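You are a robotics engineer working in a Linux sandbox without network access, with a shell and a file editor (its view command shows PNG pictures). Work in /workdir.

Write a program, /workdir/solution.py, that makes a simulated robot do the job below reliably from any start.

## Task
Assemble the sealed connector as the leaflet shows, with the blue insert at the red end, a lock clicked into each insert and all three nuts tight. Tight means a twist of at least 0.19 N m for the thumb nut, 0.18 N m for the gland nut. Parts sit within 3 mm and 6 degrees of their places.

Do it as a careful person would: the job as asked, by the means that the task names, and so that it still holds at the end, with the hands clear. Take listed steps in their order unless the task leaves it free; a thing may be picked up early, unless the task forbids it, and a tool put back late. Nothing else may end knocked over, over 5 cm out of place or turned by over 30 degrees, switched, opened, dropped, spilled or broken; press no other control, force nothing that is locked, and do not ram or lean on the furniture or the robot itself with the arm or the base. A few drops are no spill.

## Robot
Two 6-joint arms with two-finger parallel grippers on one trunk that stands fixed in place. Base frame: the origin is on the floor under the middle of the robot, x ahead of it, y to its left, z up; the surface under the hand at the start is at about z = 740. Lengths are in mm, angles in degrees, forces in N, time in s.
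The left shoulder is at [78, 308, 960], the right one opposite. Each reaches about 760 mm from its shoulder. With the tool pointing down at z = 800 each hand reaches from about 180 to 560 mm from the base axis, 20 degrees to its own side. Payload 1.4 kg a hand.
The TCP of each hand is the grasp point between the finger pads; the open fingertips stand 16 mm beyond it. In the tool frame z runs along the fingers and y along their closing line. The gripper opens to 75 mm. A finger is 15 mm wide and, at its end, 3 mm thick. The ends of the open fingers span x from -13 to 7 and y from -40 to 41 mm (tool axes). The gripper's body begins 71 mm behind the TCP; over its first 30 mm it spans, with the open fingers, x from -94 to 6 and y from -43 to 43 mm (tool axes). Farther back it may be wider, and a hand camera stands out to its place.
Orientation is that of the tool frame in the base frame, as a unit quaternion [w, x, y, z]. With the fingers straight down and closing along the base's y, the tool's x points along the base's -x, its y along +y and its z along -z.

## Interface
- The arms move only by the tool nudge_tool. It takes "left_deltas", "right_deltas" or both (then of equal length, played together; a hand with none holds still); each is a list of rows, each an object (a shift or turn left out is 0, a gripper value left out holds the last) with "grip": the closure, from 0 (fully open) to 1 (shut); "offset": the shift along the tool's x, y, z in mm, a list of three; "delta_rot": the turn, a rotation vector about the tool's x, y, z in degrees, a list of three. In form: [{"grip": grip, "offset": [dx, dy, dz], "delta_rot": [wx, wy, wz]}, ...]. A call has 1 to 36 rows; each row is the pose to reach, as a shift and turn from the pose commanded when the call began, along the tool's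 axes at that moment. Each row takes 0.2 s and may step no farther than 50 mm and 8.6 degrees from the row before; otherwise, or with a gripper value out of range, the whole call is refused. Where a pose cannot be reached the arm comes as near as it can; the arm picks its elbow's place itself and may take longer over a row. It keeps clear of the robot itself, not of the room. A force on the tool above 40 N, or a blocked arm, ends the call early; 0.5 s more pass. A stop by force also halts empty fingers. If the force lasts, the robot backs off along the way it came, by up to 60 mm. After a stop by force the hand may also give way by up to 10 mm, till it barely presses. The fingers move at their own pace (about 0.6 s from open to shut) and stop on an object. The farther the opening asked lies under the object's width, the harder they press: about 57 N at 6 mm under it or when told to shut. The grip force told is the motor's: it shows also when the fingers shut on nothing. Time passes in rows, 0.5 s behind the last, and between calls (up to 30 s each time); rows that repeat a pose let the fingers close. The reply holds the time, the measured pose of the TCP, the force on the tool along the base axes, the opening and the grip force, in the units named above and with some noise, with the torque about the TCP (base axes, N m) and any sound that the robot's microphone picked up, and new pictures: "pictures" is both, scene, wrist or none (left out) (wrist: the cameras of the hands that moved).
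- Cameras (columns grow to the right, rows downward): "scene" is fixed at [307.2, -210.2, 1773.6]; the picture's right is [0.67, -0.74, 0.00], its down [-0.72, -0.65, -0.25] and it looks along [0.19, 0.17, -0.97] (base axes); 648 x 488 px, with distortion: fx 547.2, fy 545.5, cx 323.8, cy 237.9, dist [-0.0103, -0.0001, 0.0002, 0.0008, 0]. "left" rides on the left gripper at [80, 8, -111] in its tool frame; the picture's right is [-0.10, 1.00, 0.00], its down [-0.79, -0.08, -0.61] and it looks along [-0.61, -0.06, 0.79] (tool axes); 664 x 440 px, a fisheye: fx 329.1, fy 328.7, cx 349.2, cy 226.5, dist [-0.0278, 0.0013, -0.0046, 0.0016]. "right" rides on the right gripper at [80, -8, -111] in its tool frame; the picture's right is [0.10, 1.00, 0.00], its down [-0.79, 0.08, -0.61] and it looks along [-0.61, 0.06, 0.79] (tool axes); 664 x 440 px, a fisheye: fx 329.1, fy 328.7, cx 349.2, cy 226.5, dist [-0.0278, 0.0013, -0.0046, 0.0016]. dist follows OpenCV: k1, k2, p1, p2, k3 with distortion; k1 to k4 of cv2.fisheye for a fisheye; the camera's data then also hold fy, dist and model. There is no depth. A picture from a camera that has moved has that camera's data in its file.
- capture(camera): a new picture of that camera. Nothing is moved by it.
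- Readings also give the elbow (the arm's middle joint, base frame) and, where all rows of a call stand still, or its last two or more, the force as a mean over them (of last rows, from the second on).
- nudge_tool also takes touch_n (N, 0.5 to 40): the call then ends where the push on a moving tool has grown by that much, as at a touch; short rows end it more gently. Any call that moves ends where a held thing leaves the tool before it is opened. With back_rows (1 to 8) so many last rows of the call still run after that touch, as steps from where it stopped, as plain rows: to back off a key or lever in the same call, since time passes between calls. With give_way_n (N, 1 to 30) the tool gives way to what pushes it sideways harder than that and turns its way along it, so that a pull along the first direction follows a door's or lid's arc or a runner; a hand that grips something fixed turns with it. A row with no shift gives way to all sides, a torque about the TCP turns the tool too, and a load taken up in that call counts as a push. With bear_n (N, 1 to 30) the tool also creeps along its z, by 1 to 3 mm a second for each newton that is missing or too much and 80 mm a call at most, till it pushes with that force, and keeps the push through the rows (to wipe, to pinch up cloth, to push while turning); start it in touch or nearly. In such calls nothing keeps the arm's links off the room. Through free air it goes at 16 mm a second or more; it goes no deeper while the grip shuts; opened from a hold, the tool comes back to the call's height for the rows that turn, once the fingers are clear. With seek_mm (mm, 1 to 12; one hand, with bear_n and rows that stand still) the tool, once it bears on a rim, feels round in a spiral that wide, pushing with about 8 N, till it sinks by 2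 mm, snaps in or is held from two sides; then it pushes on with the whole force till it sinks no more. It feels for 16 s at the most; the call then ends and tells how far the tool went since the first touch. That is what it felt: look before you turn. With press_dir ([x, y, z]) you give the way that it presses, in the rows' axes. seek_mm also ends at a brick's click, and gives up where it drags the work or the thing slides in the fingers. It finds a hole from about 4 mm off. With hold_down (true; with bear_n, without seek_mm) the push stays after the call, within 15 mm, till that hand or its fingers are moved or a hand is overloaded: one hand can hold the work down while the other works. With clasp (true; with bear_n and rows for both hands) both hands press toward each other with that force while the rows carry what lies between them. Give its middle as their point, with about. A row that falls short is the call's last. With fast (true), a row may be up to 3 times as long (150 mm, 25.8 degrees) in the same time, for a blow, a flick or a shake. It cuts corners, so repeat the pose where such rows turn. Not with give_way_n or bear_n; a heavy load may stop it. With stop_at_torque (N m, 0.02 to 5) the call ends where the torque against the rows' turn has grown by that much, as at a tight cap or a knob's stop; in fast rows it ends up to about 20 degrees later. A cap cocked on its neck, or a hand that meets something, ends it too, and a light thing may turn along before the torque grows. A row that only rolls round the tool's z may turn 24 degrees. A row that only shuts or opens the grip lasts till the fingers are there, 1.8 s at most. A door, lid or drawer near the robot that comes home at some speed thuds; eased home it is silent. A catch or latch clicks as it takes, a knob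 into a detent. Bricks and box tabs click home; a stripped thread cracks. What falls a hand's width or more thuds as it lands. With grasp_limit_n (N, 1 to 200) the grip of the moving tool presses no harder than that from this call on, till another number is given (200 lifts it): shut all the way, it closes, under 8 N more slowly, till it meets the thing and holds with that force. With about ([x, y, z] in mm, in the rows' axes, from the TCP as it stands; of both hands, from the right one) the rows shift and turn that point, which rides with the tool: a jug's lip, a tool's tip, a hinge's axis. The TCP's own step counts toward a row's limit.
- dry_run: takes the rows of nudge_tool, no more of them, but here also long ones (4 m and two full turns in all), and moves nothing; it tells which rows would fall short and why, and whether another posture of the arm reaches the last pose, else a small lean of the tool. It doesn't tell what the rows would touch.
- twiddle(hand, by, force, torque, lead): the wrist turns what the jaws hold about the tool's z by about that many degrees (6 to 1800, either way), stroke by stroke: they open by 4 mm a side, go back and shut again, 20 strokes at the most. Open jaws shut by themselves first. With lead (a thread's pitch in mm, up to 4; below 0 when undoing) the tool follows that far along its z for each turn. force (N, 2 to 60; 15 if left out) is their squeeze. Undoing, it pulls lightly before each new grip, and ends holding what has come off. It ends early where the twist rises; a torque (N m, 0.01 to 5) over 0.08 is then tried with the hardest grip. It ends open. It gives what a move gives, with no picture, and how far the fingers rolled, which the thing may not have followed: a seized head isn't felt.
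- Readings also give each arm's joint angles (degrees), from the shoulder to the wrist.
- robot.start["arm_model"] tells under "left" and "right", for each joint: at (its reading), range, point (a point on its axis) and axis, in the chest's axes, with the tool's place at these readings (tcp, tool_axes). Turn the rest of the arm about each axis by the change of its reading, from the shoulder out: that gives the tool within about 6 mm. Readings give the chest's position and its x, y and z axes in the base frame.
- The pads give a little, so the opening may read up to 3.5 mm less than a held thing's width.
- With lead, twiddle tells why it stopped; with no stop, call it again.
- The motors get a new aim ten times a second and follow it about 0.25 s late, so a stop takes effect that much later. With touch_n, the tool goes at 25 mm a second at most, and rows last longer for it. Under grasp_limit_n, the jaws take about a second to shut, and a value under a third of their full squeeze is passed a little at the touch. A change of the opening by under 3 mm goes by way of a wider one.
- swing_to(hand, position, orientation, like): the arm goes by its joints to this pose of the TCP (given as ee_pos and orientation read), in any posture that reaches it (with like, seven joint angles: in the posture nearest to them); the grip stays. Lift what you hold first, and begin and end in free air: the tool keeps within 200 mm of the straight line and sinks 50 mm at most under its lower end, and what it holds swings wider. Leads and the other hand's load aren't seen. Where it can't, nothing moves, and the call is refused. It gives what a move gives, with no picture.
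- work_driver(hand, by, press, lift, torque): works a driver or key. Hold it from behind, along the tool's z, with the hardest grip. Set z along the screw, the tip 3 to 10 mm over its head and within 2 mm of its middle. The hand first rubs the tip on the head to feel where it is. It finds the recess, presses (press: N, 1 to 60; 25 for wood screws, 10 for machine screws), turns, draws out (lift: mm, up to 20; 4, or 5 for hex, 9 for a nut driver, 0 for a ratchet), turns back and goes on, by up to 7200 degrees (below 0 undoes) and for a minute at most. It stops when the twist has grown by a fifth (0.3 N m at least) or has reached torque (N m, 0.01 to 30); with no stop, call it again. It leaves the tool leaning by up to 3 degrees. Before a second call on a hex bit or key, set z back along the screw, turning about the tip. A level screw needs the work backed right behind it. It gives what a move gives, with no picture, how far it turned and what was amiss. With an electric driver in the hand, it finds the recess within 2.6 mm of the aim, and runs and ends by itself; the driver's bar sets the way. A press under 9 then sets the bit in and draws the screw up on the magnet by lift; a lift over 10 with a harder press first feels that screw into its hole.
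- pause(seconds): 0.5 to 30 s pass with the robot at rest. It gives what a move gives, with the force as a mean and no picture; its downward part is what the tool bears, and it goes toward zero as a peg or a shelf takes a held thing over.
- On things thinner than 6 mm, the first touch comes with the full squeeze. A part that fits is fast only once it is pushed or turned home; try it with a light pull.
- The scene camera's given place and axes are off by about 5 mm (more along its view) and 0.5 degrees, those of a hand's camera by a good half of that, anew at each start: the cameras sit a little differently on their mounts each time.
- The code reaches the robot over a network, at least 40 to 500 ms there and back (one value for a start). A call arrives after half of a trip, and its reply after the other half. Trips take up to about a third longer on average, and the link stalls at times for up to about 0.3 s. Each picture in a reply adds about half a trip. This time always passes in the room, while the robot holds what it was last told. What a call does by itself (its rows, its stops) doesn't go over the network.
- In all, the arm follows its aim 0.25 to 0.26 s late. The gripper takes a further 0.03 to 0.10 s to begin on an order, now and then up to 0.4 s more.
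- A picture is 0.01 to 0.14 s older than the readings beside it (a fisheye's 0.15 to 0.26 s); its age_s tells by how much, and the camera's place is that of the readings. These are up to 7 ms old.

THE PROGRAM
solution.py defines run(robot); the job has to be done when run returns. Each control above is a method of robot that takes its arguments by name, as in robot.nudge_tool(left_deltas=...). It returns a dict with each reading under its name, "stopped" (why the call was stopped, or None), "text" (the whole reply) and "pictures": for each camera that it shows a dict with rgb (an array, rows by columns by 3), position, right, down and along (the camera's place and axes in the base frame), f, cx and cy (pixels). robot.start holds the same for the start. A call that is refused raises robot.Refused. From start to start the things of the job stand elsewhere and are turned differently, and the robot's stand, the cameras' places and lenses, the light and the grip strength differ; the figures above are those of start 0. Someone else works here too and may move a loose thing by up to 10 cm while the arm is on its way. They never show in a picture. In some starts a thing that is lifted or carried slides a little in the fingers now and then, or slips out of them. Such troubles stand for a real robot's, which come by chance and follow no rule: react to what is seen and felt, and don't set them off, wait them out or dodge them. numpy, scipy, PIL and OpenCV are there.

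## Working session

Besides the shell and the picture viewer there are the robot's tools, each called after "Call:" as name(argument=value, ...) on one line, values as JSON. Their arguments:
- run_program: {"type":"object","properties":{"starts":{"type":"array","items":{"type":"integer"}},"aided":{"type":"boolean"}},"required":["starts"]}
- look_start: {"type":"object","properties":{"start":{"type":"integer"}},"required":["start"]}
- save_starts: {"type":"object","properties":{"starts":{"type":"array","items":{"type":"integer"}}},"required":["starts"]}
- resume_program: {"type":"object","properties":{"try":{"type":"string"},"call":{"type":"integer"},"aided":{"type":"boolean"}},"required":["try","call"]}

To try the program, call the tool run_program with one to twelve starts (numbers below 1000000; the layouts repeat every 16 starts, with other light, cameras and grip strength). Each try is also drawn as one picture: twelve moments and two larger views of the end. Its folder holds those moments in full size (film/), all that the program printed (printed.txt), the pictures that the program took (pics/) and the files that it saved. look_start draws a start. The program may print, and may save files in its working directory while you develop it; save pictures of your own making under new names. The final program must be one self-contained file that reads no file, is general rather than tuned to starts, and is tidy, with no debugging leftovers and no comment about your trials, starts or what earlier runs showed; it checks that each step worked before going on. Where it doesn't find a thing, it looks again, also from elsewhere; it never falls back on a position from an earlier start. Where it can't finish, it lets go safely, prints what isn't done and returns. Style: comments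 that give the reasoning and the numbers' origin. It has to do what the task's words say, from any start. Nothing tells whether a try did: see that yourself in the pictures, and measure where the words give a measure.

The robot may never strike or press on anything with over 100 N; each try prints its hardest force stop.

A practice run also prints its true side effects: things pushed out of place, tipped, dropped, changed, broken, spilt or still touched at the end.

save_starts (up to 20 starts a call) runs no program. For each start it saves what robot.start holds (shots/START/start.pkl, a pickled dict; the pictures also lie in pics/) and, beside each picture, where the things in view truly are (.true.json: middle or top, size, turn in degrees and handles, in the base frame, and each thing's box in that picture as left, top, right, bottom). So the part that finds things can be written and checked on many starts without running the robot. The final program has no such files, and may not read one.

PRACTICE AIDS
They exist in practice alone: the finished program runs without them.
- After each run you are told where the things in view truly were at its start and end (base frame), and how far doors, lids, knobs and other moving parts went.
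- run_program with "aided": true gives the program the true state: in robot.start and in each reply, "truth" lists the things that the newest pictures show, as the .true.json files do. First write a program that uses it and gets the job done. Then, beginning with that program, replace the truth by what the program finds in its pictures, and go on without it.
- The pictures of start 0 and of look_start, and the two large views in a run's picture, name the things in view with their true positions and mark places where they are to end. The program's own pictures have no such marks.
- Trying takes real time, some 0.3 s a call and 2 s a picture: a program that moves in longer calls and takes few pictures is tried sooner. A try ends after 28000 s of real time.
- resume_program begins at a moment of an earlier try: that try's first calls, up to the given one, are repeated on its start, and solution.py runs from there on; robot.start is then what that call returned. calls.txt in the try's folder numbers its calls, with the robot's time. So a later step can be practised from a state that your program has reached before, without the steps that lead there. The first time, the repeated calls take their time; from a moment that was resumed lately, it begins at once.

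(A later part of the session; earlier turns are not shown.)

```bash
cd /workdir; ls; ls src dev; wc -l src/* dev/*.py; cat src/a_geom.py src/b_arm.py
```

```text
dev
pics
runs
shots
solution.py
src
start0
dev:
H.py
S.py
base.py
base2.py
build.py
c1.py
cal.pkl
conv.py
e1.py
e2.py
e3.py
e4.py
e5.py
f1.py
f2.py
f3.py
f4.py
f5.py
f6.py
f7.py
f8.py
g1.py
g2.py
g3.py
g4.py
g5.py
k1.py
k2.py
k3.py
k4.py
k5.py
k6.py
kin0.py
lay.py
lg.sh
mk.sh
parts0.py
show.py
t1.py
t2.py
t3.py
t4.py
t5.py
view.py
vis0.py
x0.py
x1.py
x2.py
x3.py
x4.py
x5.py
x6.py

src:
a_geom.py
b_arm.py
c_model.py
d_parts.py
e_view.py
f_calib.py
h_plan.py
z_dbg.py
    99 src/a_geom.py
   153 src/b_arm.py
   127 src/c_model.py
    73 src/d_parts.py
   135 src/e_view.py
    91 src/f_calib.py
    82 src/h_plan.py
    26 src/z_dbg.py
    79 dev/H.py
   787 dev/S.py
    55 dev/base.py
    76 dev/base2.py
    11 dev/build.py
    38 dev/c1.py
    15 dev/conv.py
    27 dev/e1.py
    42 dev/e2.py
    61 dev/e3.py
    23 dev/e4.py
    31 dev/e5.py
    24 dev/f1.py
    58 dev/f2.py
    12 dev/f3.py
    27 dev/f4.py
    15 dev/f5.py
    17 dev/f6.py
    46 dev/f7.py
    13 dev/f8.py
    17 dev/g1.py
    14 dev/g2.py
    38 dev/g3.py
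    18 dev/g4.py
     5 dev/g5.py
    51 dev/k1.py
    17 dev/k2.py
    11 dev/k3.py
    17 dev/k4.py
    14 dev/k5.py
    22 dev/k6.py
    27 dev/kin0.py
    10 dev/lay.py
    19 dev/parts0.py
    12 dev/show.py
    12 dev/t1.py
    39 dev/t2.py
    18 dev/t3.py
    18 dev/t4.py
    18 dev/t5.py
    16 dev/view.py
   129 dev/vis0.py
   171 dev/x0.py
    11 dev/x1.py
    27 dev/x2.py
    20 dev/x3.py
    25 dev/x4.py
     8 dev/x5.py
    17 dev/x6.py
  3064 total
import itertools
import math

import cv2
import numpy as np
from scipy.optimize import least_squares
from scipy.spatial import ConvexHull

TABLE = 740.0   # height of the work surface in the base frame, from the task


class Setback(Exception):
    """A step did not work; the job looks again and tries once more."""


# ---------------------------------------------------------------- geometry
# Poses are 4 x 4 matrices; lengths are in mm and angles in degrees.

def rot(*vector):
    return cv2.Rodrigues(np.radians(np.array(vector, float).ravel()))[0]


def rotvec(R):
    """The rotation vector of R, by way of the quaternion, which stays exact near a half turn."""
    (a, b, c), (d, e, f), (g, h, i) = R[:3, :3]
    K = np.array([[1 + a + e + i, h - f, c - g, d - b], [h - f, 1 + a - e - i, b + d, c + g],
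                  [c - g, b + d, 1 - a + e - i, f + h], [d - b, c + g, f + h, 1 - a - e + i]])
    q = K[K.diagonal().argmax()]
    q = q if q[0] >= 0 else -q
    size = norm(q[1:])
    return q[1:] * (math.degrees(2 * math.atan2(size, q[0])) / max(size, 1e-12))


def norm(v):
    return math.sqrt(float(np.dot(v, v)))


def frame(R=None, p=(0, 0, 0)):
    T = np.eye(4)
    if R is not None:
        T[:3, :3] = R
    T[:3, 3] = p
    return T


def shift(x, y, z):
    return frame(None, (x, y, z))


def turn(x, y, z):
    return frame(rot(x, y, z))


def inv(T):
    return frame(T[:3, :3].T, -T[:3, :3].T @ T[:3, 3])


def apply(T, points):
    return np.asarray(points, float) @ T[:3, :3].T + T[:3, 3]


def twist(x):
    return frame(rot(x[3:]), x[:3])


def untwist(T):
    return np.r_[T[:3, 3], rotvec(T)]


def gap(A, B):
    """Distance and angle between two poses."""
    return norm(A[:3, 3] - B[:3, 3]), norm(rotvec(A[:3, :3].T @ B[:3, :3]))


def between(A, B, share):
    R = A[:3, :3] @ rot(share * rotvec(A[:3, :3].T @ B[:3, :3]))
    return frame(R, A[:3, 3] + share * (B[:3, 3] - A[:3, 3]))


def raised(T, height):
    return shift(0, 0, height) @ T


def on_table(x, y, yaw):
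    return frame(rot(0, 0, yaw), (x, y, TABLE))


def heading(T):
    return math.degrees(math.atan2(T[1, 0], T[0, 0]))


def lean(T):
    return math.degrees(math.acos(min(1.0, max(-1.0, T[2, 2]))))


def downward(yaw, pitch=0.0, roll=0.0):
    """Tool orientation with the fingers down; a positive pitch points them away from the camera."""
    return rot(0, 0, yaw) @ rot(0, -pitch, 0) @ rot(roll, 0, 0) @ np.diag([-1.0, 1.0, -1.0])


# ---------------------------------------------------------------- arms
# Link lengths, worked out from robot.start["arm_model"]: first axis to shoulder, upper arm,
# forearm, wrist link, and the TCP as seen from where the last two axes cross.
SHOULDER, UPPER_ARM, FOREARM, WRIST = 20.0, 264.0, 252.3, 74.0
TCP_OFFSET = np.array([44.0, 0.0, 166.3])
ELBOW_ZERO = 13.76   # the elbow's reading with the arm straight
JOINTS = [0, 1, 3, 4, 5, 6]   # the third of the seven readings is a dummy


class Arm:
    """One arm. Its poses are true ones: the readings, corrected by the errors that calibration finds.

    errors: six joint offsets, a shift of the whole arm, and a twist of the hand on its wrist.
    mount: the camera's pose in the hand.
    """

    def __init__(self, robot, side):
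        self.robot, self.side = robot, side
        self.sign = 1 if side == "right" else -1
        model = robot.start["arm_model"][side]
        self.base = np.array(robot.start["chest position"]) + [*model["point"][0][:2], 0.0]
        self.low, self.high = np.array(model["range"])[JOINTS].T
        self.correct(np.zeros(15))
        self.read(robot.start)
        self.aim = self.reading
        self.mount = inv(self.reading) @ camera_frame(robot.start["pictures"][side])

    def correct(self, errors):
        self.errors = errors
        self.before, self.after = shift(*errors[6:9]), twist(errors[9:])
        self.undo = inv(self.before), inv(self.after)

    def forward(self, q):
        s = self.sign
        T = frame(rot(0, 0, s * q[0]), self.base) @ frame(rot(0, q[1], 0), (SHOULDER, 0, 0))
        T = T @ frame(rot(0, q[2] - ELBOW_ZERO, 0), (0, 0, UPPER_ARM))
        T = T @ frame(rot(0, q[3] + ELBOW_ZERO, 0), (0, 0, FOREARM))
        T = T @ frame(rot(s * (q[4] - 90), 0, 0), (0, 0, WRIST))
        return T @ turn(0, 0, s * q[5]) @ frame(None, TCP_OFFSET)

    def inverse(self, T):
        """Joint angles for a tool pose (elbow up), and how much farther the arm could stretch."""
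        wx, wy, wz = T[:3, 3] - T[:3, :3] @ TCP_OFFSET - self.base
        (xx, _, zx), (xy, _, zy), (xz, _, zz) = T[:3, :3].tolist()
        swing = math.atan2(wy, wx)
        c, s = math.cos(swing), math.sin(swing)
        out = math.asin(max(-1.0, min(1.0, zy * c - zx * s)))
        link = math.atan2(zx * c + zy * s, zz) % math.tau
        r = math.hypot(wx, wy) - SHOULDER - WRIST * math.sin(link)
        h = wz - WRIST * math.cos(link)
        span = math.hypot(r, h)
        cosine = (span ** 2 - UPPER_ARM ** 2 - FOREARM ** 2) / (2 * UPPER_ARM * FOREARM)
        bend = math.acos(max(-1.0, min(1.0, cosine)))
        upper = math.atan2(r, h) - math.atan2(FOREARM * math.sin(bend),
                                              UPPER_ARM + FOREARM * math.cos(bend))
        roll = math.atan2((xy * c - xx * s) / max(math.cos(out), 1e-6),
                          (xx * c + xy * s) * math.cos(link) - xz * math.sin(link))
        q = np.degrees([self.sign * swing, upper, bend, link - upper - bend,
                        math.pi / 2 - self.sign * out, self.sign * roll])
        return q + [0, 0, ELBOW_ZERO, -ELBOW_ZERO, 0, 0], UPPER_ARM + FOREARM - span

    def place_of(self, q):
        """Where the hand truly is when the motors read q."""
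        return self.before @ self.forward(q + self.errors[:6]) @ self.after

    def joints(self, T):
        q, stretch = self.inverse(self.undo[0] @ T @ self.undo[1])
        return q - self.errors[:6], stretch

    def slack(self, T):
        """Least room left at T, in mm of stretch or degrees to a joint's end; below 0: no reach."""
        q, stretch = self.joints(T)
        return min(stretch, (q - self.low).min(), (self.high - q).min())

    def true_pose(self, reading):
        return self.place_of(self.inverse(reading)[0])

    def as_read(self, T):
        return self.forward(self.joints(T)[0])

    @property
    def pose(self):
        return self.true_pose(self.reading)

    def read(self, reply):
        w, x, y, z = reply[self.side + "_orientation"]
        size = math.sqrt(x * x + y * y + z * z)
        R = rot(np.array([x, y, z]) / size * math.degrees(2 * math.atan2(size, w)))
        self.reading = frame(R, reply[self.side + "_ee_pos"])
        self.opening = reply[self.side + "_grip_width"]
        self.force = np.array(reply.get(self.side + "_mean force", reply[self.side + "_wrist_force"]))
        self.reply = reply

    def send(self, poses, opening=None, look=False, **options):
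        """Play true poses as rows. Returns whether all were played to their end."""
        rows = []
        for T in poses:
            step = untwist(inv(self.aim) @ self.as_read(T))
            rows.append({"offset": step[:3].tolist(), "delta_rot": step[3:].tolist()})
            if opening is not None:
                rows[-1]["grip"] = float(np.clip(1 - opening / FULL_OPENING, 0, 1))
        if look:
            options["pictures"] = "wrist"
        self.read(self.robot.nudge_tool(**{self.side + "_deltas": rows}, **options))
        whole = not self.reply["stopped"] and "out of reach" not in self.reply["text"]
        log(self.side[0], len(rows), 'at', self.pose[:3, 3].round(1), 'err', untwist(inv(frame(None, poses[-1][:3, 3])) @ self.pose @ frame(poses[-1][:3, :3].T)).round(1), 'F', self.force.round(1), 'w', self.opening, {k: v for k, v in options.items() if k != 'pictures'} or '', extra(self.reply))  # DBG
        self.aim = self.as_read(poses[-1]) if whole else self.reading
        return whole

    def follow(self, poses, opening=None, look=False, **options):
        """Like send, for any number of poses. A picture lags by up to 0.26 s, so rest before it."""
        poses = list(poses) + [poses[-1]] * look
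        while len(poses) > 18:   # 18 rows of 8 degrees stay under a half turn
            if not self.send(poses[:18], opening, **options):
                return False
            poses = poses[18:]
        return self.send(poses, opening, look, **options)

    def line(self, T, pace=25.0, rest=0, **options):
        """Straight to T, by at most pace mm a row.

        Rows count from the last command, which friction and load keep a little off the hand.
        Counting from the reading instead carries that gap along, and so cancels it.
        """
        self.aim, start = self.reading, self.pose
        distance, angle = gap(start, T)
        count = max(1, math.ceil(max(distance / pace, angle / 7.0)))
        return self.follow([between(start, T, (i + 1) / count) for i in range(count)] + [T] * rest,
                           **options)

    def arc(self, A, B, pace=40.0):
        """Poses from A to B along a straight line in the joints, which is in reach throughout."""
        a, b = self.joints(A)[0], self.joints(B)[0]
        for count in itertools.count(max(1, math.ceil(gap(A, B)[0] / pace))):
            poses = [self.place_of(a + (b - a) * i / count) for i in range(count + 1)]
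            steps = np.array([gap(P, Q) for P, Q in zip(poses, poses[1:])])
            if (steps.max(0) <= (pace, 8.0)).all():
                return poses[1:]

    def stay(self, rows=1, **options):
        self.aim = self.reading
        return self.send([self.pose] * rows, **options)

    def picture(self):
        """What the hand's camera sees now: from the last reply if that holds it, else taken anew."""
        data = self.reply["pictures"].get(self.side) if self.reply is not self.robot.start else None
        if data is None:
            data = self.robot.capture(camera=self.side)["pictures"][self.side]
        view = View(data, self)
        keep(view, self)  # DBG
        return view
```

```bash
cd /workdir; cat src/c_model.py src/d_parts.py
```

```text
# ---------------------------------------------------------------- shapes

class Shape:
    """A rigid thing: convex solids that hide and collide, and the edges that a camera sees of it.

    solids: (planes, corners); points and tangents: samples along the edges;
    rounds: (pose, radius, height) of cylinders, whose outline depends on the view.
    """

    def __init__(self, solids=(), points=np.zeros((0, 3)), tangents=np.zeros((0, 3)), rounds=()):
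        self.solids, self.points, self.tangents = list(solids), points, tangents
        self.rounds = list(rounds)

    def __add__(self, other):
        return Shape(self.solids + other.solids, np.vstack([self.points, other.points]),
                     np.vstack([self.tangents, other.tangents]), self.rounds + other.rounds)

    def at(self, T):
        solids = [(planes @ inv(T), apply(T, corners)) for planes, corners in self.solids]
        return Shape(solids, apply(T, self.points), self.tangents @ T[:3, :3].T,
                     [(T @ C, radius, height) for C, radius, height in self.rounds])

    def body(self):
        return Shape(self.solids)

    @property
    def corners(self):
        return np.vstack([corners for _, corners in self.solids])

    def hides(self, points, eye, margin=-0.12):
        """Which points cannot be seen from eye. A negative margin keeps the shape's own edges."""
        hidden = np.zeros(len(points), bool)
        for planes, _ in self.solids:
            near = points @ planes[:, :3].T + (planes[:, 3] - margin)
            far = planes[:, :3] @ eye + (planes[:, 3] - margin)
            cross = near / (near - far + 1e-12)
            enter = np.where(near > 0, np.where(far > 0, 2.0, cross), 0.0).max(1)
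            leave = np.where((near <= 0) & (far > 0), cross, 1.0).min(1)
            hidden |= enter < leave
        return hidden

    def edges(self, eye):
        """Points and tangents of the edges that show from eye."""
        points, tangents = [self.points], [self.tangents]
        for C, radius, height in self.rounds:
            x, y, _ = apply(inv(C), eye)
            if math.hypot(x, y) > radius:
                half = math.acos(radius / math.hypot(x, y))
                for angle in math.atan2(y, x) + np.array([-half, half]):
                    foot = radius * np.array([math.cos(angle), math.sin(angle), 0.0])
                    side = path([foot, foot + [0, 0, height]]).at(C)
                    points.append(side.points)
                    tangents.append(side.tangents)
        points, tangents = np.vstack(points), np.vstack(tangents)
        seen = ~self.hides(points, eye)
        return points[seen], tangents[seen]

    def distance(self, points):
        """How far each point lies outside (a lower bound); negative inside."""
        far = np.full(len(points), np.inf)
        for planes, _ in self.solids:
            far = np.minimum(far, (points @ planes[:, :3].T + planes[:, 3]).max(1))
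        return far

    def skin(self, spacing):
        """Points all over the solids' faces."""
        points = []
        for _, corners in self.solids:
            for a, b, c in corners[ConvexHull(corners).simplices]:
                count = math.ceil(max(norm(b - a), norm(c - a), norm(c - b)) / spacing)
                points += [a + ((b - a) * i + (c - a) * j) / count
                           for i in range(count + 1) for j in range(count + 1 - i)]
        points = np.array(points)
        return points[np.unique((points / (0.6 * spacing)).round(), axis=0, return_index=True)[1]]


def path(corners, closed=False, spacing=1.6):
    """Edges from corner to corner. Long ones are sampled more thinly, so that no edge rules."""
    corners = np.array(corners, float)
    points, tangents = [], []
    for a, b in zip(corners, np.roll(corners, -1, 0) if closed else corners[1:]):
        length = norm(b - a)
        count = max(1, round(min(length / spacing, 12 + length / (4 * spacing))))
        points.append(a + (np.arange(count)[:, None] + 0.5) / count * (b - a))
        tangents.append(np.tile((b - a) / length, (count, 1)))
    return Shape((), np.vstack(points), np.vstack(tangents))


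def oblong(x, y, z):
    return [(-x, -y, z), (x, -y, z), (x, y, z), (-x, y, z)]


def hole(x, y, z):
    return path(oblong(x, y, z), closed=True)


def ring(radius, z):
    angles = np.linspace(0, math.tau, max(12, round(3.5 * radius)), endpoint=False)
    c, s = np.cos(angles), np.sin(angles)
    return Shape((), np.c_[radius * c, radius * s, 0 * c + z], np.c_[-s, c, 0 * c])


def solid(corners):
    corners = np.array(corners, float)
    return Shape([(np.unique(ConvexHull(corners).equations.round(6), axis=0), corners)])


def block(x, y, low, high, foot=True):
    """A box of half widths x and y between two heights."""
    bottom, top = oblong(x, y, low), oblong(x, y, high)
    shape = solid(bottom + top) + path(top, closed=True)
    for a, b in zip(bottom, top):
        shape += path([a, b])
    return shape + path(bottom, closed=True) if foot else shape


def drum(radius, low, high, rims=True):
    angles = np.linspace(0, math.tau, 16, endpoint=False)
    shape = solid([(radius * math.cos(a), radius * math.sin(a), z) for a in angles for z in (low, high)])
    shape += Shape(rounds=[(shift(0, 0, low), radius, height := high - low)])
    return shape + ring(radius, low) + ring(radius, low + height) if rims else shape


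def row_of(shape, places):
    return sum((shape.at(shift(x, 0, 0)) for x in places), Shape())


# The hand in its tool frame, from the task's figures and from the fingers' outline in pictures.
FULL_OPENING = 75.0
PAD = np.array([1.0, 0.0, 10.0])   # middle of the fingers' ends, 6 mm from the tip and from either side


def fingers(opening):
    """Each finger is a triangular plate that thickens from 2.5 mm at its tip to 24 mm at its root."""
    return sum((shape.at(shift(0, side * opening / 2, 0)) for side, shape in FINGER.items()), Shape())


FINGER = {side: solid([(x, side * y, z) for z, back, thick in ((16, -5, 2.5), (-8, -29, 7.5))
                       for x in (7, back) for y in (0, thick)])
          + solid([(x, side * y, z) for z, back, thick in ((-8, -29, 7.5), (-46, -68, 24), (-71, -90, 24))
                   for x in (7, back) for y in (0, thick)]) for side in (-1, 1)}
PALM = solid([(x, y, z) for x in (-94, 7) for y in (-43, 43) for z in (-58, -101)])
CAMERA = solid([(x, y, z) for x in (7, 94) for y in (-22, 22) for z in (-97, -130)])


# What the camera sees of the fully open fingers: outer edge, back edge, inner edge of the tip, tip.
FINGER_OUTLINE = sum((path([(x, side * y, z) for x, y, z in edge], spacing=spacing) for side in (-1, 1)
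                      for edge, spacing in (([(6.5, 41.4, 14), (6.5, 45.1, -7)], 1.6),
                                            ([(6.5, 46.9, -13), (6.5, 58.15, -40)], 1.6),
                                            ([(-9.5, 37.8, 12), (-45.5, 40.55, -24)], 1.6),
                                            ([(-3.5, 37.75, 16), (4.5, 37.7, 16)], 1.6),
                                            ([(7.1, 38.1, 16), (7.1, 39.5, 16)], 0.3))), Shape())


class Kind:
    """A kind of part. Its frame has the origin in the middle of its underside and z up.

    holds: (yaw of the closing line from the y axis, width, place of the pads);
    floor: how low the fingers may reach on it, so that they clear what it is fitted to;
    turns: the turns about z that leave it the same.
    """

    def __init__(self, name, shape, holds, floor, turns=(0, 180)):
        self.name, self.shape, self.holds, self.floor, self.turns = name, shape, holds, floor, turns
        self.size = np.ptp(shape.corners, axis=0)


# The parts' measures come from fitting these shapes to close pictures of them.
POCKETS = (-36.0, -12.0, 12.0, 36.0)   # along the shell's x, from the red end
STUDS = (-64.0, 64.0)
DECK, COLLAR, STUD_TOP = 16.0, 26.0, 80.5   # heights on the shell
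ROUND = range(0, 360, 15)

SHELL = Kind("shell",
             block(88, 28, 0, 2, foot=False) + block(76, 27, 2, DECK, foot=False)
             + row_of(path([(0, -27, 2), (0, 27, 2)]), (-76, 76))
             + block(49, 18.45, DECK, COLLAR) + row_of(hole(9.68, 15.18, COLLAR), POCKETS)
             + row_of(drum(2.85, DECK + 2, STUD_TOP, rims=False) + ring(2.85, STUD_TOP), STUDS),
             [(0, 54, (x, 0, 10)) for x in (0, -20, 20)] + [(90, 4.6, (0, 0, 22))], 3.5, turns=(0,))
INSERTS = [Kind(colour + " insert", block(9.42, 14.89, 2.6, 36.1) + hole(2.7, 10, 36.1)
                + solid(oblong(7.5, 13, 0) + oblong(9.3, 14.8, 2.6)),
                [(0, 30, (0, 0, 30)), (90, 19, (0, 0, 30))], 25) for colour in ("blue", "white", "green", "yellow")]
LOCK = Kind("lock", block(3.77, 11.76, 10.5, 20) + block(2.42, 10, 2, 11)
            + solid(oblong(1, 8.5, 0) + oblong(2.3, 9.9, 2)),
            [(0, 24, (0, 0, 16)), (90, 8, (0, 0, 16))], 11.5)
GASKET = Kind("gasket",
              row_of(solid(oblong(12.55, 25.95, 0) + oblong(12.55, 25.95, 4.55)), (-62.35, 62.35))
              + sum((solid(oblong(74.9, 3.32, 0) + oblong(74.9, 3.32, 4.55)).at(shift(0, y, 0))
                     for y in (-22.63, 22.63)), Shape())
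              + sum((hole(74.9, 25.95, z) + hole(49.8, 19.3, z) for z in (0, 4.55)), Shape())
              + row_of(hole(3.7, 3.7, 4.55), STUDS),
              [(0, 52, (x, 0, 0)) for x in (0, -20, 20)], 0.7)
HOOD = Kind("hood", block(74.8, 25.85, 0, 45.3) + row_of(hole(3.5, 3.5, 45.3), STUDS)
            + drum(11, 45.3, 56.5) + ring(7.4, 56.5),
            [(0, 52, (0, 0, 30))] + [(yaw, 22, (0, 0, 54)) for yaw in (45, 90, 135)], 15)
THUMB_NUT = Kind("thumb nut", drum(12.95, 0, 13.9) + ring(2.95, 13.9),
                 [(yaw, 26, (0, 0, 7)) for yaw in ROUND[:12]], 2.5, turns=ROUND)
GLAND_NUT = Kind("gland nut", drum(17, 0, 12.3) + drum(15.45, 12.3, 17.8) + ring(5.65, 17.8),
                 [(yaw, 34, (0, 0, 7)) for yaw in ROUND[:12]], 2.5, turns=ROUND)
```

```bash
cd /workdir; cat src/e_view.py src/f_calib.py src/h_plan.py src/z_dbg.py
```

```text
# ---------------------------------------------------------------- seeing

def camera_frame(data):
    u, _, v = np.linalg.svd(np.array([data["right"], data["down"], data["along"]], float).T)
    return frame(u @ v, data["position"])


def lookup(image, uv):
    uv = np.ascontiguousarray(uv, np.float32)
    flat = uv.reshape(-1, uv.shape[-2], 2) if uv.ndim > 2 else uv[None]
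    values = cv2.remap(image, flat, None, cv2.INTER_LINEAR, borderMode=cv2.BORDER_REPLICATE)
    return values.reshape(uv.shape[:-1] + image.shape[2:])


class View:
    """A picture of a hand's fisheye camera, with the place that it was taken from."""

    def __init__(self, data, arm):
        self.data, self.arm, self.reading = data, arm, arm.reading
        self.opening = arm.opening
        self.focal = np.array([data["f"], data["fy"]])
        self.centre = np.array([data["cx"], data["cy"]])
        self.lens = np.r_[1.0, data["dist"]][::-1]
        self.image = cv2.GaussianBlur(data["rgb"].astype(np.float32), (0, 0), 0.7)
        self.size = np.array(self.image.shape[1::-1])
        self.play = np.zeros(6)   # what the arm's error model leaves unexplained in this one view
        self.place()

    def place(self):
        self.hand = self.arm.true_pose(self.reading) @ twist(self.play)
        self.camera = self.hand @ self.arm.mount
        self.eye = self.camera[:3, 3]
        self.gripper = (fingers(self.opening) + PALM).at(self.hand)

    def project(self, points):
        local = (points - self.eye) @ self.camera[:3, :3]
        r = np.hypot(local[..., 0], local[..., 1]) + 1e-9
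        angle = np.minimum(np.arctan2(r, local[..., 2]), 1.5)
        bent = angle * np.polyval(self.lens, angle * angle)
        return local[..., :2] * (bent / r)[..., None] * self.focal + self.centre

    def rays(self, uv):
        m = (np.asarray(uv, float) - self.centre) / self.focal
        bent = np.hypot(m[..., 0], m[..., 1]) + 1e-9
        angle = bent
        for _ in range(4):
            angle = bent / np.polyval(self.lens, angle * angle)
        local = np.concatenate([m * (np.sin(angle) / bent)[..., None], np.cos(angle)[..., None]], -1)
        return local @ self.camera[:3, :3].T

    def on_plane(self, uv, z):
        rays = self.rays(uv)
        return self.eye + rays * ((z - self.eye[2]) / np.minimum(rays[..., 2:], -0.05))

    def framed(self, uv, border=3):
        """Inside the picture and inside the lens's circle, which is about 345 px in radius."""
        inside = (uv > border).all(-1) & (uv < self.size - 1 - border).all(-1)
        return inside & (np.linalg.norm(uv - self.centre, axis=-1) < 335)

    def shows(self, points, others=Shape(), margin=1.0):
        seen = self.framed(self.project(points)) & ~self.gripper.hides(points, self.eye, margin)
        return seen & ~others.hides(points, self.eye, 0.5)

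    def normals(self, points, tangents):
        uv = self.project(points)
        along = self.project(points + 0.1 * tangents) - uv
        along /= np.linalg.norm(along, axis=-1, keepdims=True) + 1e-12
        return uv, along[..., ::-1] * [1, -1]

    def find_edges(self, uv, normals, window):
        """For each point, how far along its normal the likeliest edge lies (px), and its contrast."""
        steps = np.arange(-window - 1, window + 1.01, 0.5)
        along = normals[:, ::-1] * [1, -1]
        strip = sum(lookup(self.image, (uv + side * along)[:, None] + steps[:, None] * normals[:, None])
                    for side in (-1.3, 0.0, 1.3)) / 3
        slope = np.linalg.norm(strip[:, 2:] - strip[:, :-2], axis=2)
        contrast = slope / np.sqrt(strip[:, 1:-1].mean(2) + 10)   # grain grows with the root of the light
        steps = steps[2:-2]
        peak = (slope[:, 1:-1] >= slope[:, :-2]) & (slope[:, 1:-1] > slope[:, 2:])
        merit = peak * np.minimum(contrast[:, 1:-1], 1.5) * np.exp(-0.5 * (steps / (0.6 * window)) ** 2)
        best, rows = merit.argmax(1), np.arange(len(uv))
        a, b, c = (slope[rows, best + i] for i in range(3))
        offset = steps[best] + np.clip(0.25 * (a - c) / np.minimum(a - 2 * b + c, -1e-6), -0.5, 0.5)
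        return offset, contrast[rows, best + 1] * peak[rows, best]


FAINT = 0.25   # the least contrast that stands out of the grain


class Fit:
    """The pose at which a shape's edges lie on those of one or more pictures.

    spread: how far the pose may lie from prior (mm and degrees, along and about axes).
    score: the share of the visible edges that was found; seen: how many points were visible.
    """

    def __init__(self, views, shape, pose, spread, prior=None, axes=np.eye(3), others=Shape(),
                 windows=(5, 3.5, 2.5, 2, 1.5), margin=1.0):
        prior = pose if prior is None else prior
        stiff = np.diag(1 / np.array(spread, float) ** 2)
        pivot = shape.corners.mean(0) if shape.solids else shape.points.mean(0)
        for window in windows:
            centre = apply(pose, pivot)
            rows, misses, strength = [np.zeros((0, 6))], [np.zeros(0)], [np.zeros(0)]
            for view in views:
                points, tangents = shape.edges(apply(inv(pose), view.eye))
                points, tangents = apply(pose, points), tangents @ pose[:3, :3].T
                seen = view.shows(points, others, margin) if margin else view.framed(view.project(points))
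                if not seen.any():
                    continue
                points = points[seen]
                uv, normals = view.normals(points, tangents[seen])
                slope = np.stack([((view.project(points + 0.05 * axis) - uv) * normals).sum(1) / 0.05
                                  for axis in axes.T], 1)
                rows.append(np.c_[slope, np.radians(np.cross((points - centre) @ axes, slope))])
                miss, contrast = view.find_edges(uv, normals, window)
                misses.append(miss)
                strength.append(contrast)
            J, miss, contrast = np.vstack(rows), np.concatenate(misses), np.concatenate(strength)
            back = np.r_[(apply(prior, pivot) - centre) @ axes,
                         rotvec(prior[:3, :3] @ pose[:3, :3].T) @ axes]
            # Neighbouring samples err together, so each counts as if it were good to 1 px only.
            trust = np.clip(contrast / FAINT - 0.8, 0, 1)
            step = np.zeros(6)
            for _ in range(5):
                weight = trust / (1 + ((miss - J @ step) / (0.3 * window)) ** 2)
                self.information = J.T @ (J * weight[:, None])
                step = np.linalg.solve(self.information + stiff, J.T @ (weight * miss) + stiff @ back)
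            pose = shift(*centre + axes @ step[:3]) @ frame(rot(axes @ step[3:])) @ shift(*-centre) @ pose
        self.pose, self.pivot, self.seen = pose, pivot, len(miss)
        self.pull = J.T @ (weight * (miss - J @ step))
        self.score = float((trust * (np.abs(miss - J @ step) < 0.8)).sum()) / max(self.seen, 12)
        self.doubt = np.sqrt(np.linalg.inv(self.information + stiff).diagonal())



# ---------------------------------------------------------------- calibration
# How large each of an arm's errors tends to be: the wrist joints carry the task's "2 to 6 degrees".
ERROR_SPREAD = np.array([0.7, 0.8, 0.8, 3.5, 1.5, 2.5] + [12.0] * 3 + [1.5] * 3 + [0.2] * 3)
PLAY_SPREAD = np.array([0.7] * 3 + [0.15] * 3)
FLAT = np.array([300, 300, 0.2, 0.1, 0.1, 90])   # a thing on the table can only slide and turn
LOOSE = np.array([300, 300, 300, 90, 90, 90])


def find_mount(arm, views):
    """The camera sits up to 7 mm off its given place; the outline of the open fingers shows where."""
    for view in views:
        view.camera, view.eye = arm.mount, arm.mount[:3, 3]
    spread, home = [4, 4, 4, 0.3, 0.3, 0.3], np.eye(4)
    trials = [Fit(views[:2], FINGER_OUTLINE, shift(x, 0, z), spread, home, windows=(9, 6, 4, 2), margin=0)
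              for x, z in ((0, 0), (5, -5), (-5, 5), (4, 4), (-4, -4))]
    best = max(trials, key=lambda fit: fit.score).pose
    fit = Fit(views, FINGER_OUTLINE, best, spread, home, windows=(3, 2, 1.5), margin=0)
    arm.mount = inv(fit.pose) @ arm.mount
    for view in views:
        view.place()
    return fit.score


class Spot:
    """A place where a thing stands or once stood. Seen from several postures, it calibrates the arms."""

    def __init__(self, pose, spread):
        self.pose, self.first, self.spread = pose, pose, spread


class Sighting:
    """What one picture says about a spot, in the camera's frame so that it outlasts a calibration."""

    def __init__(self, view, spot, fit):
        axes = np.kron(np.eye(2), view.camera[:3, :3])
        self.view, self.spot, self.pivot = view, spot, fit.pivot
        self.pose = inv(view.camera) @ fit.pose
        self.information, self.pull = axes.T @ fit.information @ axes, axes.T @ fit.pull

    def miss(self):
        pose = inv(self.view.camera) @ self.spot.pose
        return np.r_[apply(pose, self.pivot) - apply(self.pose, self.pivot),
                     rotvec(pose[:3, :3] @ self.pose[:3, :3].T)]


def leverage(view):
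    """How the hand shifts (at the base's origin) and turns with each error of the arm and the play."""
    arm, errors, columns = view.arm, view.arm.errors, []
    q = arm.inverse(view.reading)[0]
    for change in np.eye(21) * 1e-3:
        arm.correct(errors + change[:15])
        columns.append(untwist(arm.place_of(q) @ twist(view.play + change[15:]) @ inv(view.hand)) * 1e3)
    arm.correct(errors)
    return np.array(columns).T


def calibrate(arms, sightings, rounds=5):
    """Bundle adjustment of the arms' errors, each view's play and the spots' poses."""
    views = list(dict.fromkeys(s.view for s in sightings))
    pivots = {s.spot: s.pivot for s in sightings}
    unknown = {**dict.fromkeys(arms, ERROR_SPREAD), **dict.fromkeys(views, PLAY_SPREAD),
               **{spot: spot.spread for spot in pivots}}
    ends = np.cumsum([len(spread) for spread in unknown.values()])
    index = {key: np.arange(end - len(unknown[key]), end) for key, end in zip(unknown, ends)}
    stiff = 1 / np.concatenate(list(unknown.values())) ** 2
    for count in range(rounds):
        drift = [np.r_[apply(spot.pose, pivot) - apply(spot.first, pivot),
                       rotvec(spot.pose[:3, :3] @ spot.first[:3, :3].T)] for spot, pivot in pivots.items()]
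        H = np.diag(stiff)
        b = -stiff * np.concatenate([arm.errors for arm in arms] + [view.play for view in views] + drift)
        levers = {view: leverage(view) for view in views}
        for s in sightings:
            lever, miss = levers[s.view], s.miss()
            swing = np.radians(np.cross(lever[3:].T, apply(s.spot.pose, s.pivot))).T
            J = np.kron(np.eye(2), s.view.camera[:3, :3].T) @ np.c_[-np.r_[lever[:3] + swing, lever[3:]], np.eye(6)]
            # A false sighting loses its say; one that misses by 1 px all over counts half.
            weight = 0.5 / (1 + (count > 0) * (miss @ s.information @ miss) / 60)
            at = np.r_[index[s.view.arm], index[s.view], index[s.spot]]
            H[np.ix_(at, at)] += weight * J.T @ s.information @ J
            b[at] += weight * J.T @ (s.pull - s.information @ miss)
        step = np.linalg.solve(H, b)
        for arm in arms:
            arm.correct(arm.errors + step[index[arm]])
        for view in views:
            view.play = view.play + step[index[view]]
            view.place()
        for spot, pivot in pivots.items():
            centre = apply(spot.pose, pivot)
            spot.pose = shift(*centre) @ twist(step[index[spot]]) @ shift(*-centre) @ spot.pose


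# ---------------------------------------------------------------- planning
FINGER_SKIN = {side: np.vstack([shape.corners, Shape(shape.solids[:1]).skin(4), Shape(shape.solids[1:]).skin(10)])
               for side, shape in FINGER.items()}
PALM_SKIN = (PALM + CAMERA).skin(12)
HOVER = 45.0   # from this far above a grip the camera sees the whole part past the fingers


def hand_skin(opening):
    return np.vstack([skin + [0, side * opening / 2, 0] for side, skin in FINGER_SKIN.items()] + [PALM_SKIN])


class Part:
    def __init__(self, kind, pose):
        self.kind, self.pose = kind, pose

    @property
    def shape(self):
        return self.kind.shape.at(self.pose)


class Relief:
    """How high things stand over the table, on a grid. Nothing overhangs, so whatever is clear
    of the relief can also be reached from straight above."""

    CORNER, CELL, SIZE = np.array([120.0, -560.0]), 2.0, (400, 560)
    MARGINS = (2, 4, 8, 14)

    def __init__(self, shapes=(), height=None):
        self.height = np.zeros(self.SIZE, np.float32) if height is None else height.copy()
        solids = [corners for shape in shapes for _, corners in shape.solids]
        for corners in solids:
            layer = np.zeros_like(self.height)
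            outline = cv2.convexHull((self.cells(corners)[:, ::-1] * 16).astype(np.int32))
            cv2.fillConvexPoly(layer, outline, float(corners[:, 2].max() - TABLE), shift=4)
            self.height = np.maximum(self.height, layer)
        discs = [cv2.getStructuringElement(cv2.MORPH_ELLIPSE, (margin + 1,) * 2) for margin in self.MARGINS]
        self.grown = np.stack([cv2.dilate(self.height, disc) for disc in discs], -1)

    def cells(self, points):
        return (points[..., :2] - self.CORNER) / self.CELL

    def depth(self, points, headroom=0.0):
        """How deep the points dip into the relief when that is widened by each of the margins."""
        i, j = np.clip(self.cells(points).round().astype(int), 0, np.array(self.SIZE) - 1).T
        top = self.grown[i, j]
        return np.maximum((top > 0) * (top + headroom + TABLE - points[:, 2:]), 0).max(0)


class Grip:
    """A way to hold a part: the tool's pose in the part's frame."""

    def __init__(self, pose, width, pitch, rank):
        self.pose, self.width, self.pitch, self.rank = pose, width, pitch, rank
        self.opening = min(FULL_OPENING, width + 14)   # 7 mm a side: twice what a close look errs by
        self.skin = hand_skin(self.opening)


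def grips(part):
    """The ways to take a part as it lies: from above, with the closing line about level."""
    kind, tips = part.kind, FINGER[1].corners
    for rank, (yaw, width, pad) in enumerate(kind.holds):
        for flip, pitch in itertools.product((0, 180), range(-180, 180, 5)):
            G = shift(*pad) @ frame(downward(yaw + flip, pitch)) @ shift(*-PAD)
            T = part.pose @ G
            if T[2, 2] > -0.49 or abs(T[2, 1]) > 0.4:
                continue
            if abs(pitch) <= 60:
                G = raised(G, max(0, kind.floor - apply(G, tips)[:, 2].min()))
            T = part.pose @ G
            G = inv(part.pose) @ raised(T, max(0, TABLE + 0.7 - apply(T, tips)[:, 2].min()))
            if kind.shape.distance(apply(G, PALM_SKIN)).min() > 4:
                yield Grip(G, width, pitch, rank)


def strain(arm, T, lift):
    """What it costs an arm to come down to T from lift above it; infinite where it can't."""
    slack = min(arm.slack(T), arm.slack(raised(T, lift)))
    if slack < 4 or apply(T, CAMERA.corners)[:, 2].min() < TABLE + 8:
        return math.inf
    return 25 / slack + ((180 - lean(T)) / 30) ** 2
import pickle, time, traceback, os
_out = open('out.txt', 'w') if not os.environ.get('OFFLINE') else None
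_t0 = time.time(); _views = []; _calls = [0]
np.set_printoptions(suppress=True, linewidth=200)
def log(*a):
    print(f'[{_calls[0]}]', *a, file=_out, flush=True)
_plain = ('_ee_pos', '_orientation', '_wrist_force', '_ft_torque', '_grip_width', '_gripper_force', '_joint angles', '_elbow', 'chest ', 'time_s', 'mean force', 'joints allow')
def extra(r):
    return ' | '.join(l[:330] for l in r['text'].split('\n') if not any(k in l.split(':')[0] for k in _plain))
def keep(view, arm):
    d = dict(view.data); d['rgb'] = cv2.imencode('.png', d['rgb'])[1]
    log('view', len(_views))
    _views.append(1)
    with open('views.pkl', 'ab') as f:
        pickle.dump(dict(data=d, side=arm.side, reading=arm.reading, opening=arm.opening, errors=arm.errors.copy(), mount=arm.mount.copy(), truth=arm.robot.truth, call=_calls[0]), f)
class Spy:
    def __init__(s, r):
        s.r = r; s.start = r.start; s.Refused = r.Refused; s.truth = r.start.get('truth')
        pickle.dump(r.start, open('start.pkl', 'wb'))
    def __getattr__(s, n):
        def f(**k):
            _calls[0] += 1
            r = getattr(s.r, n)(**k)
            s.truth = r.get('truth', s.truth)
            return r
        return f
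```

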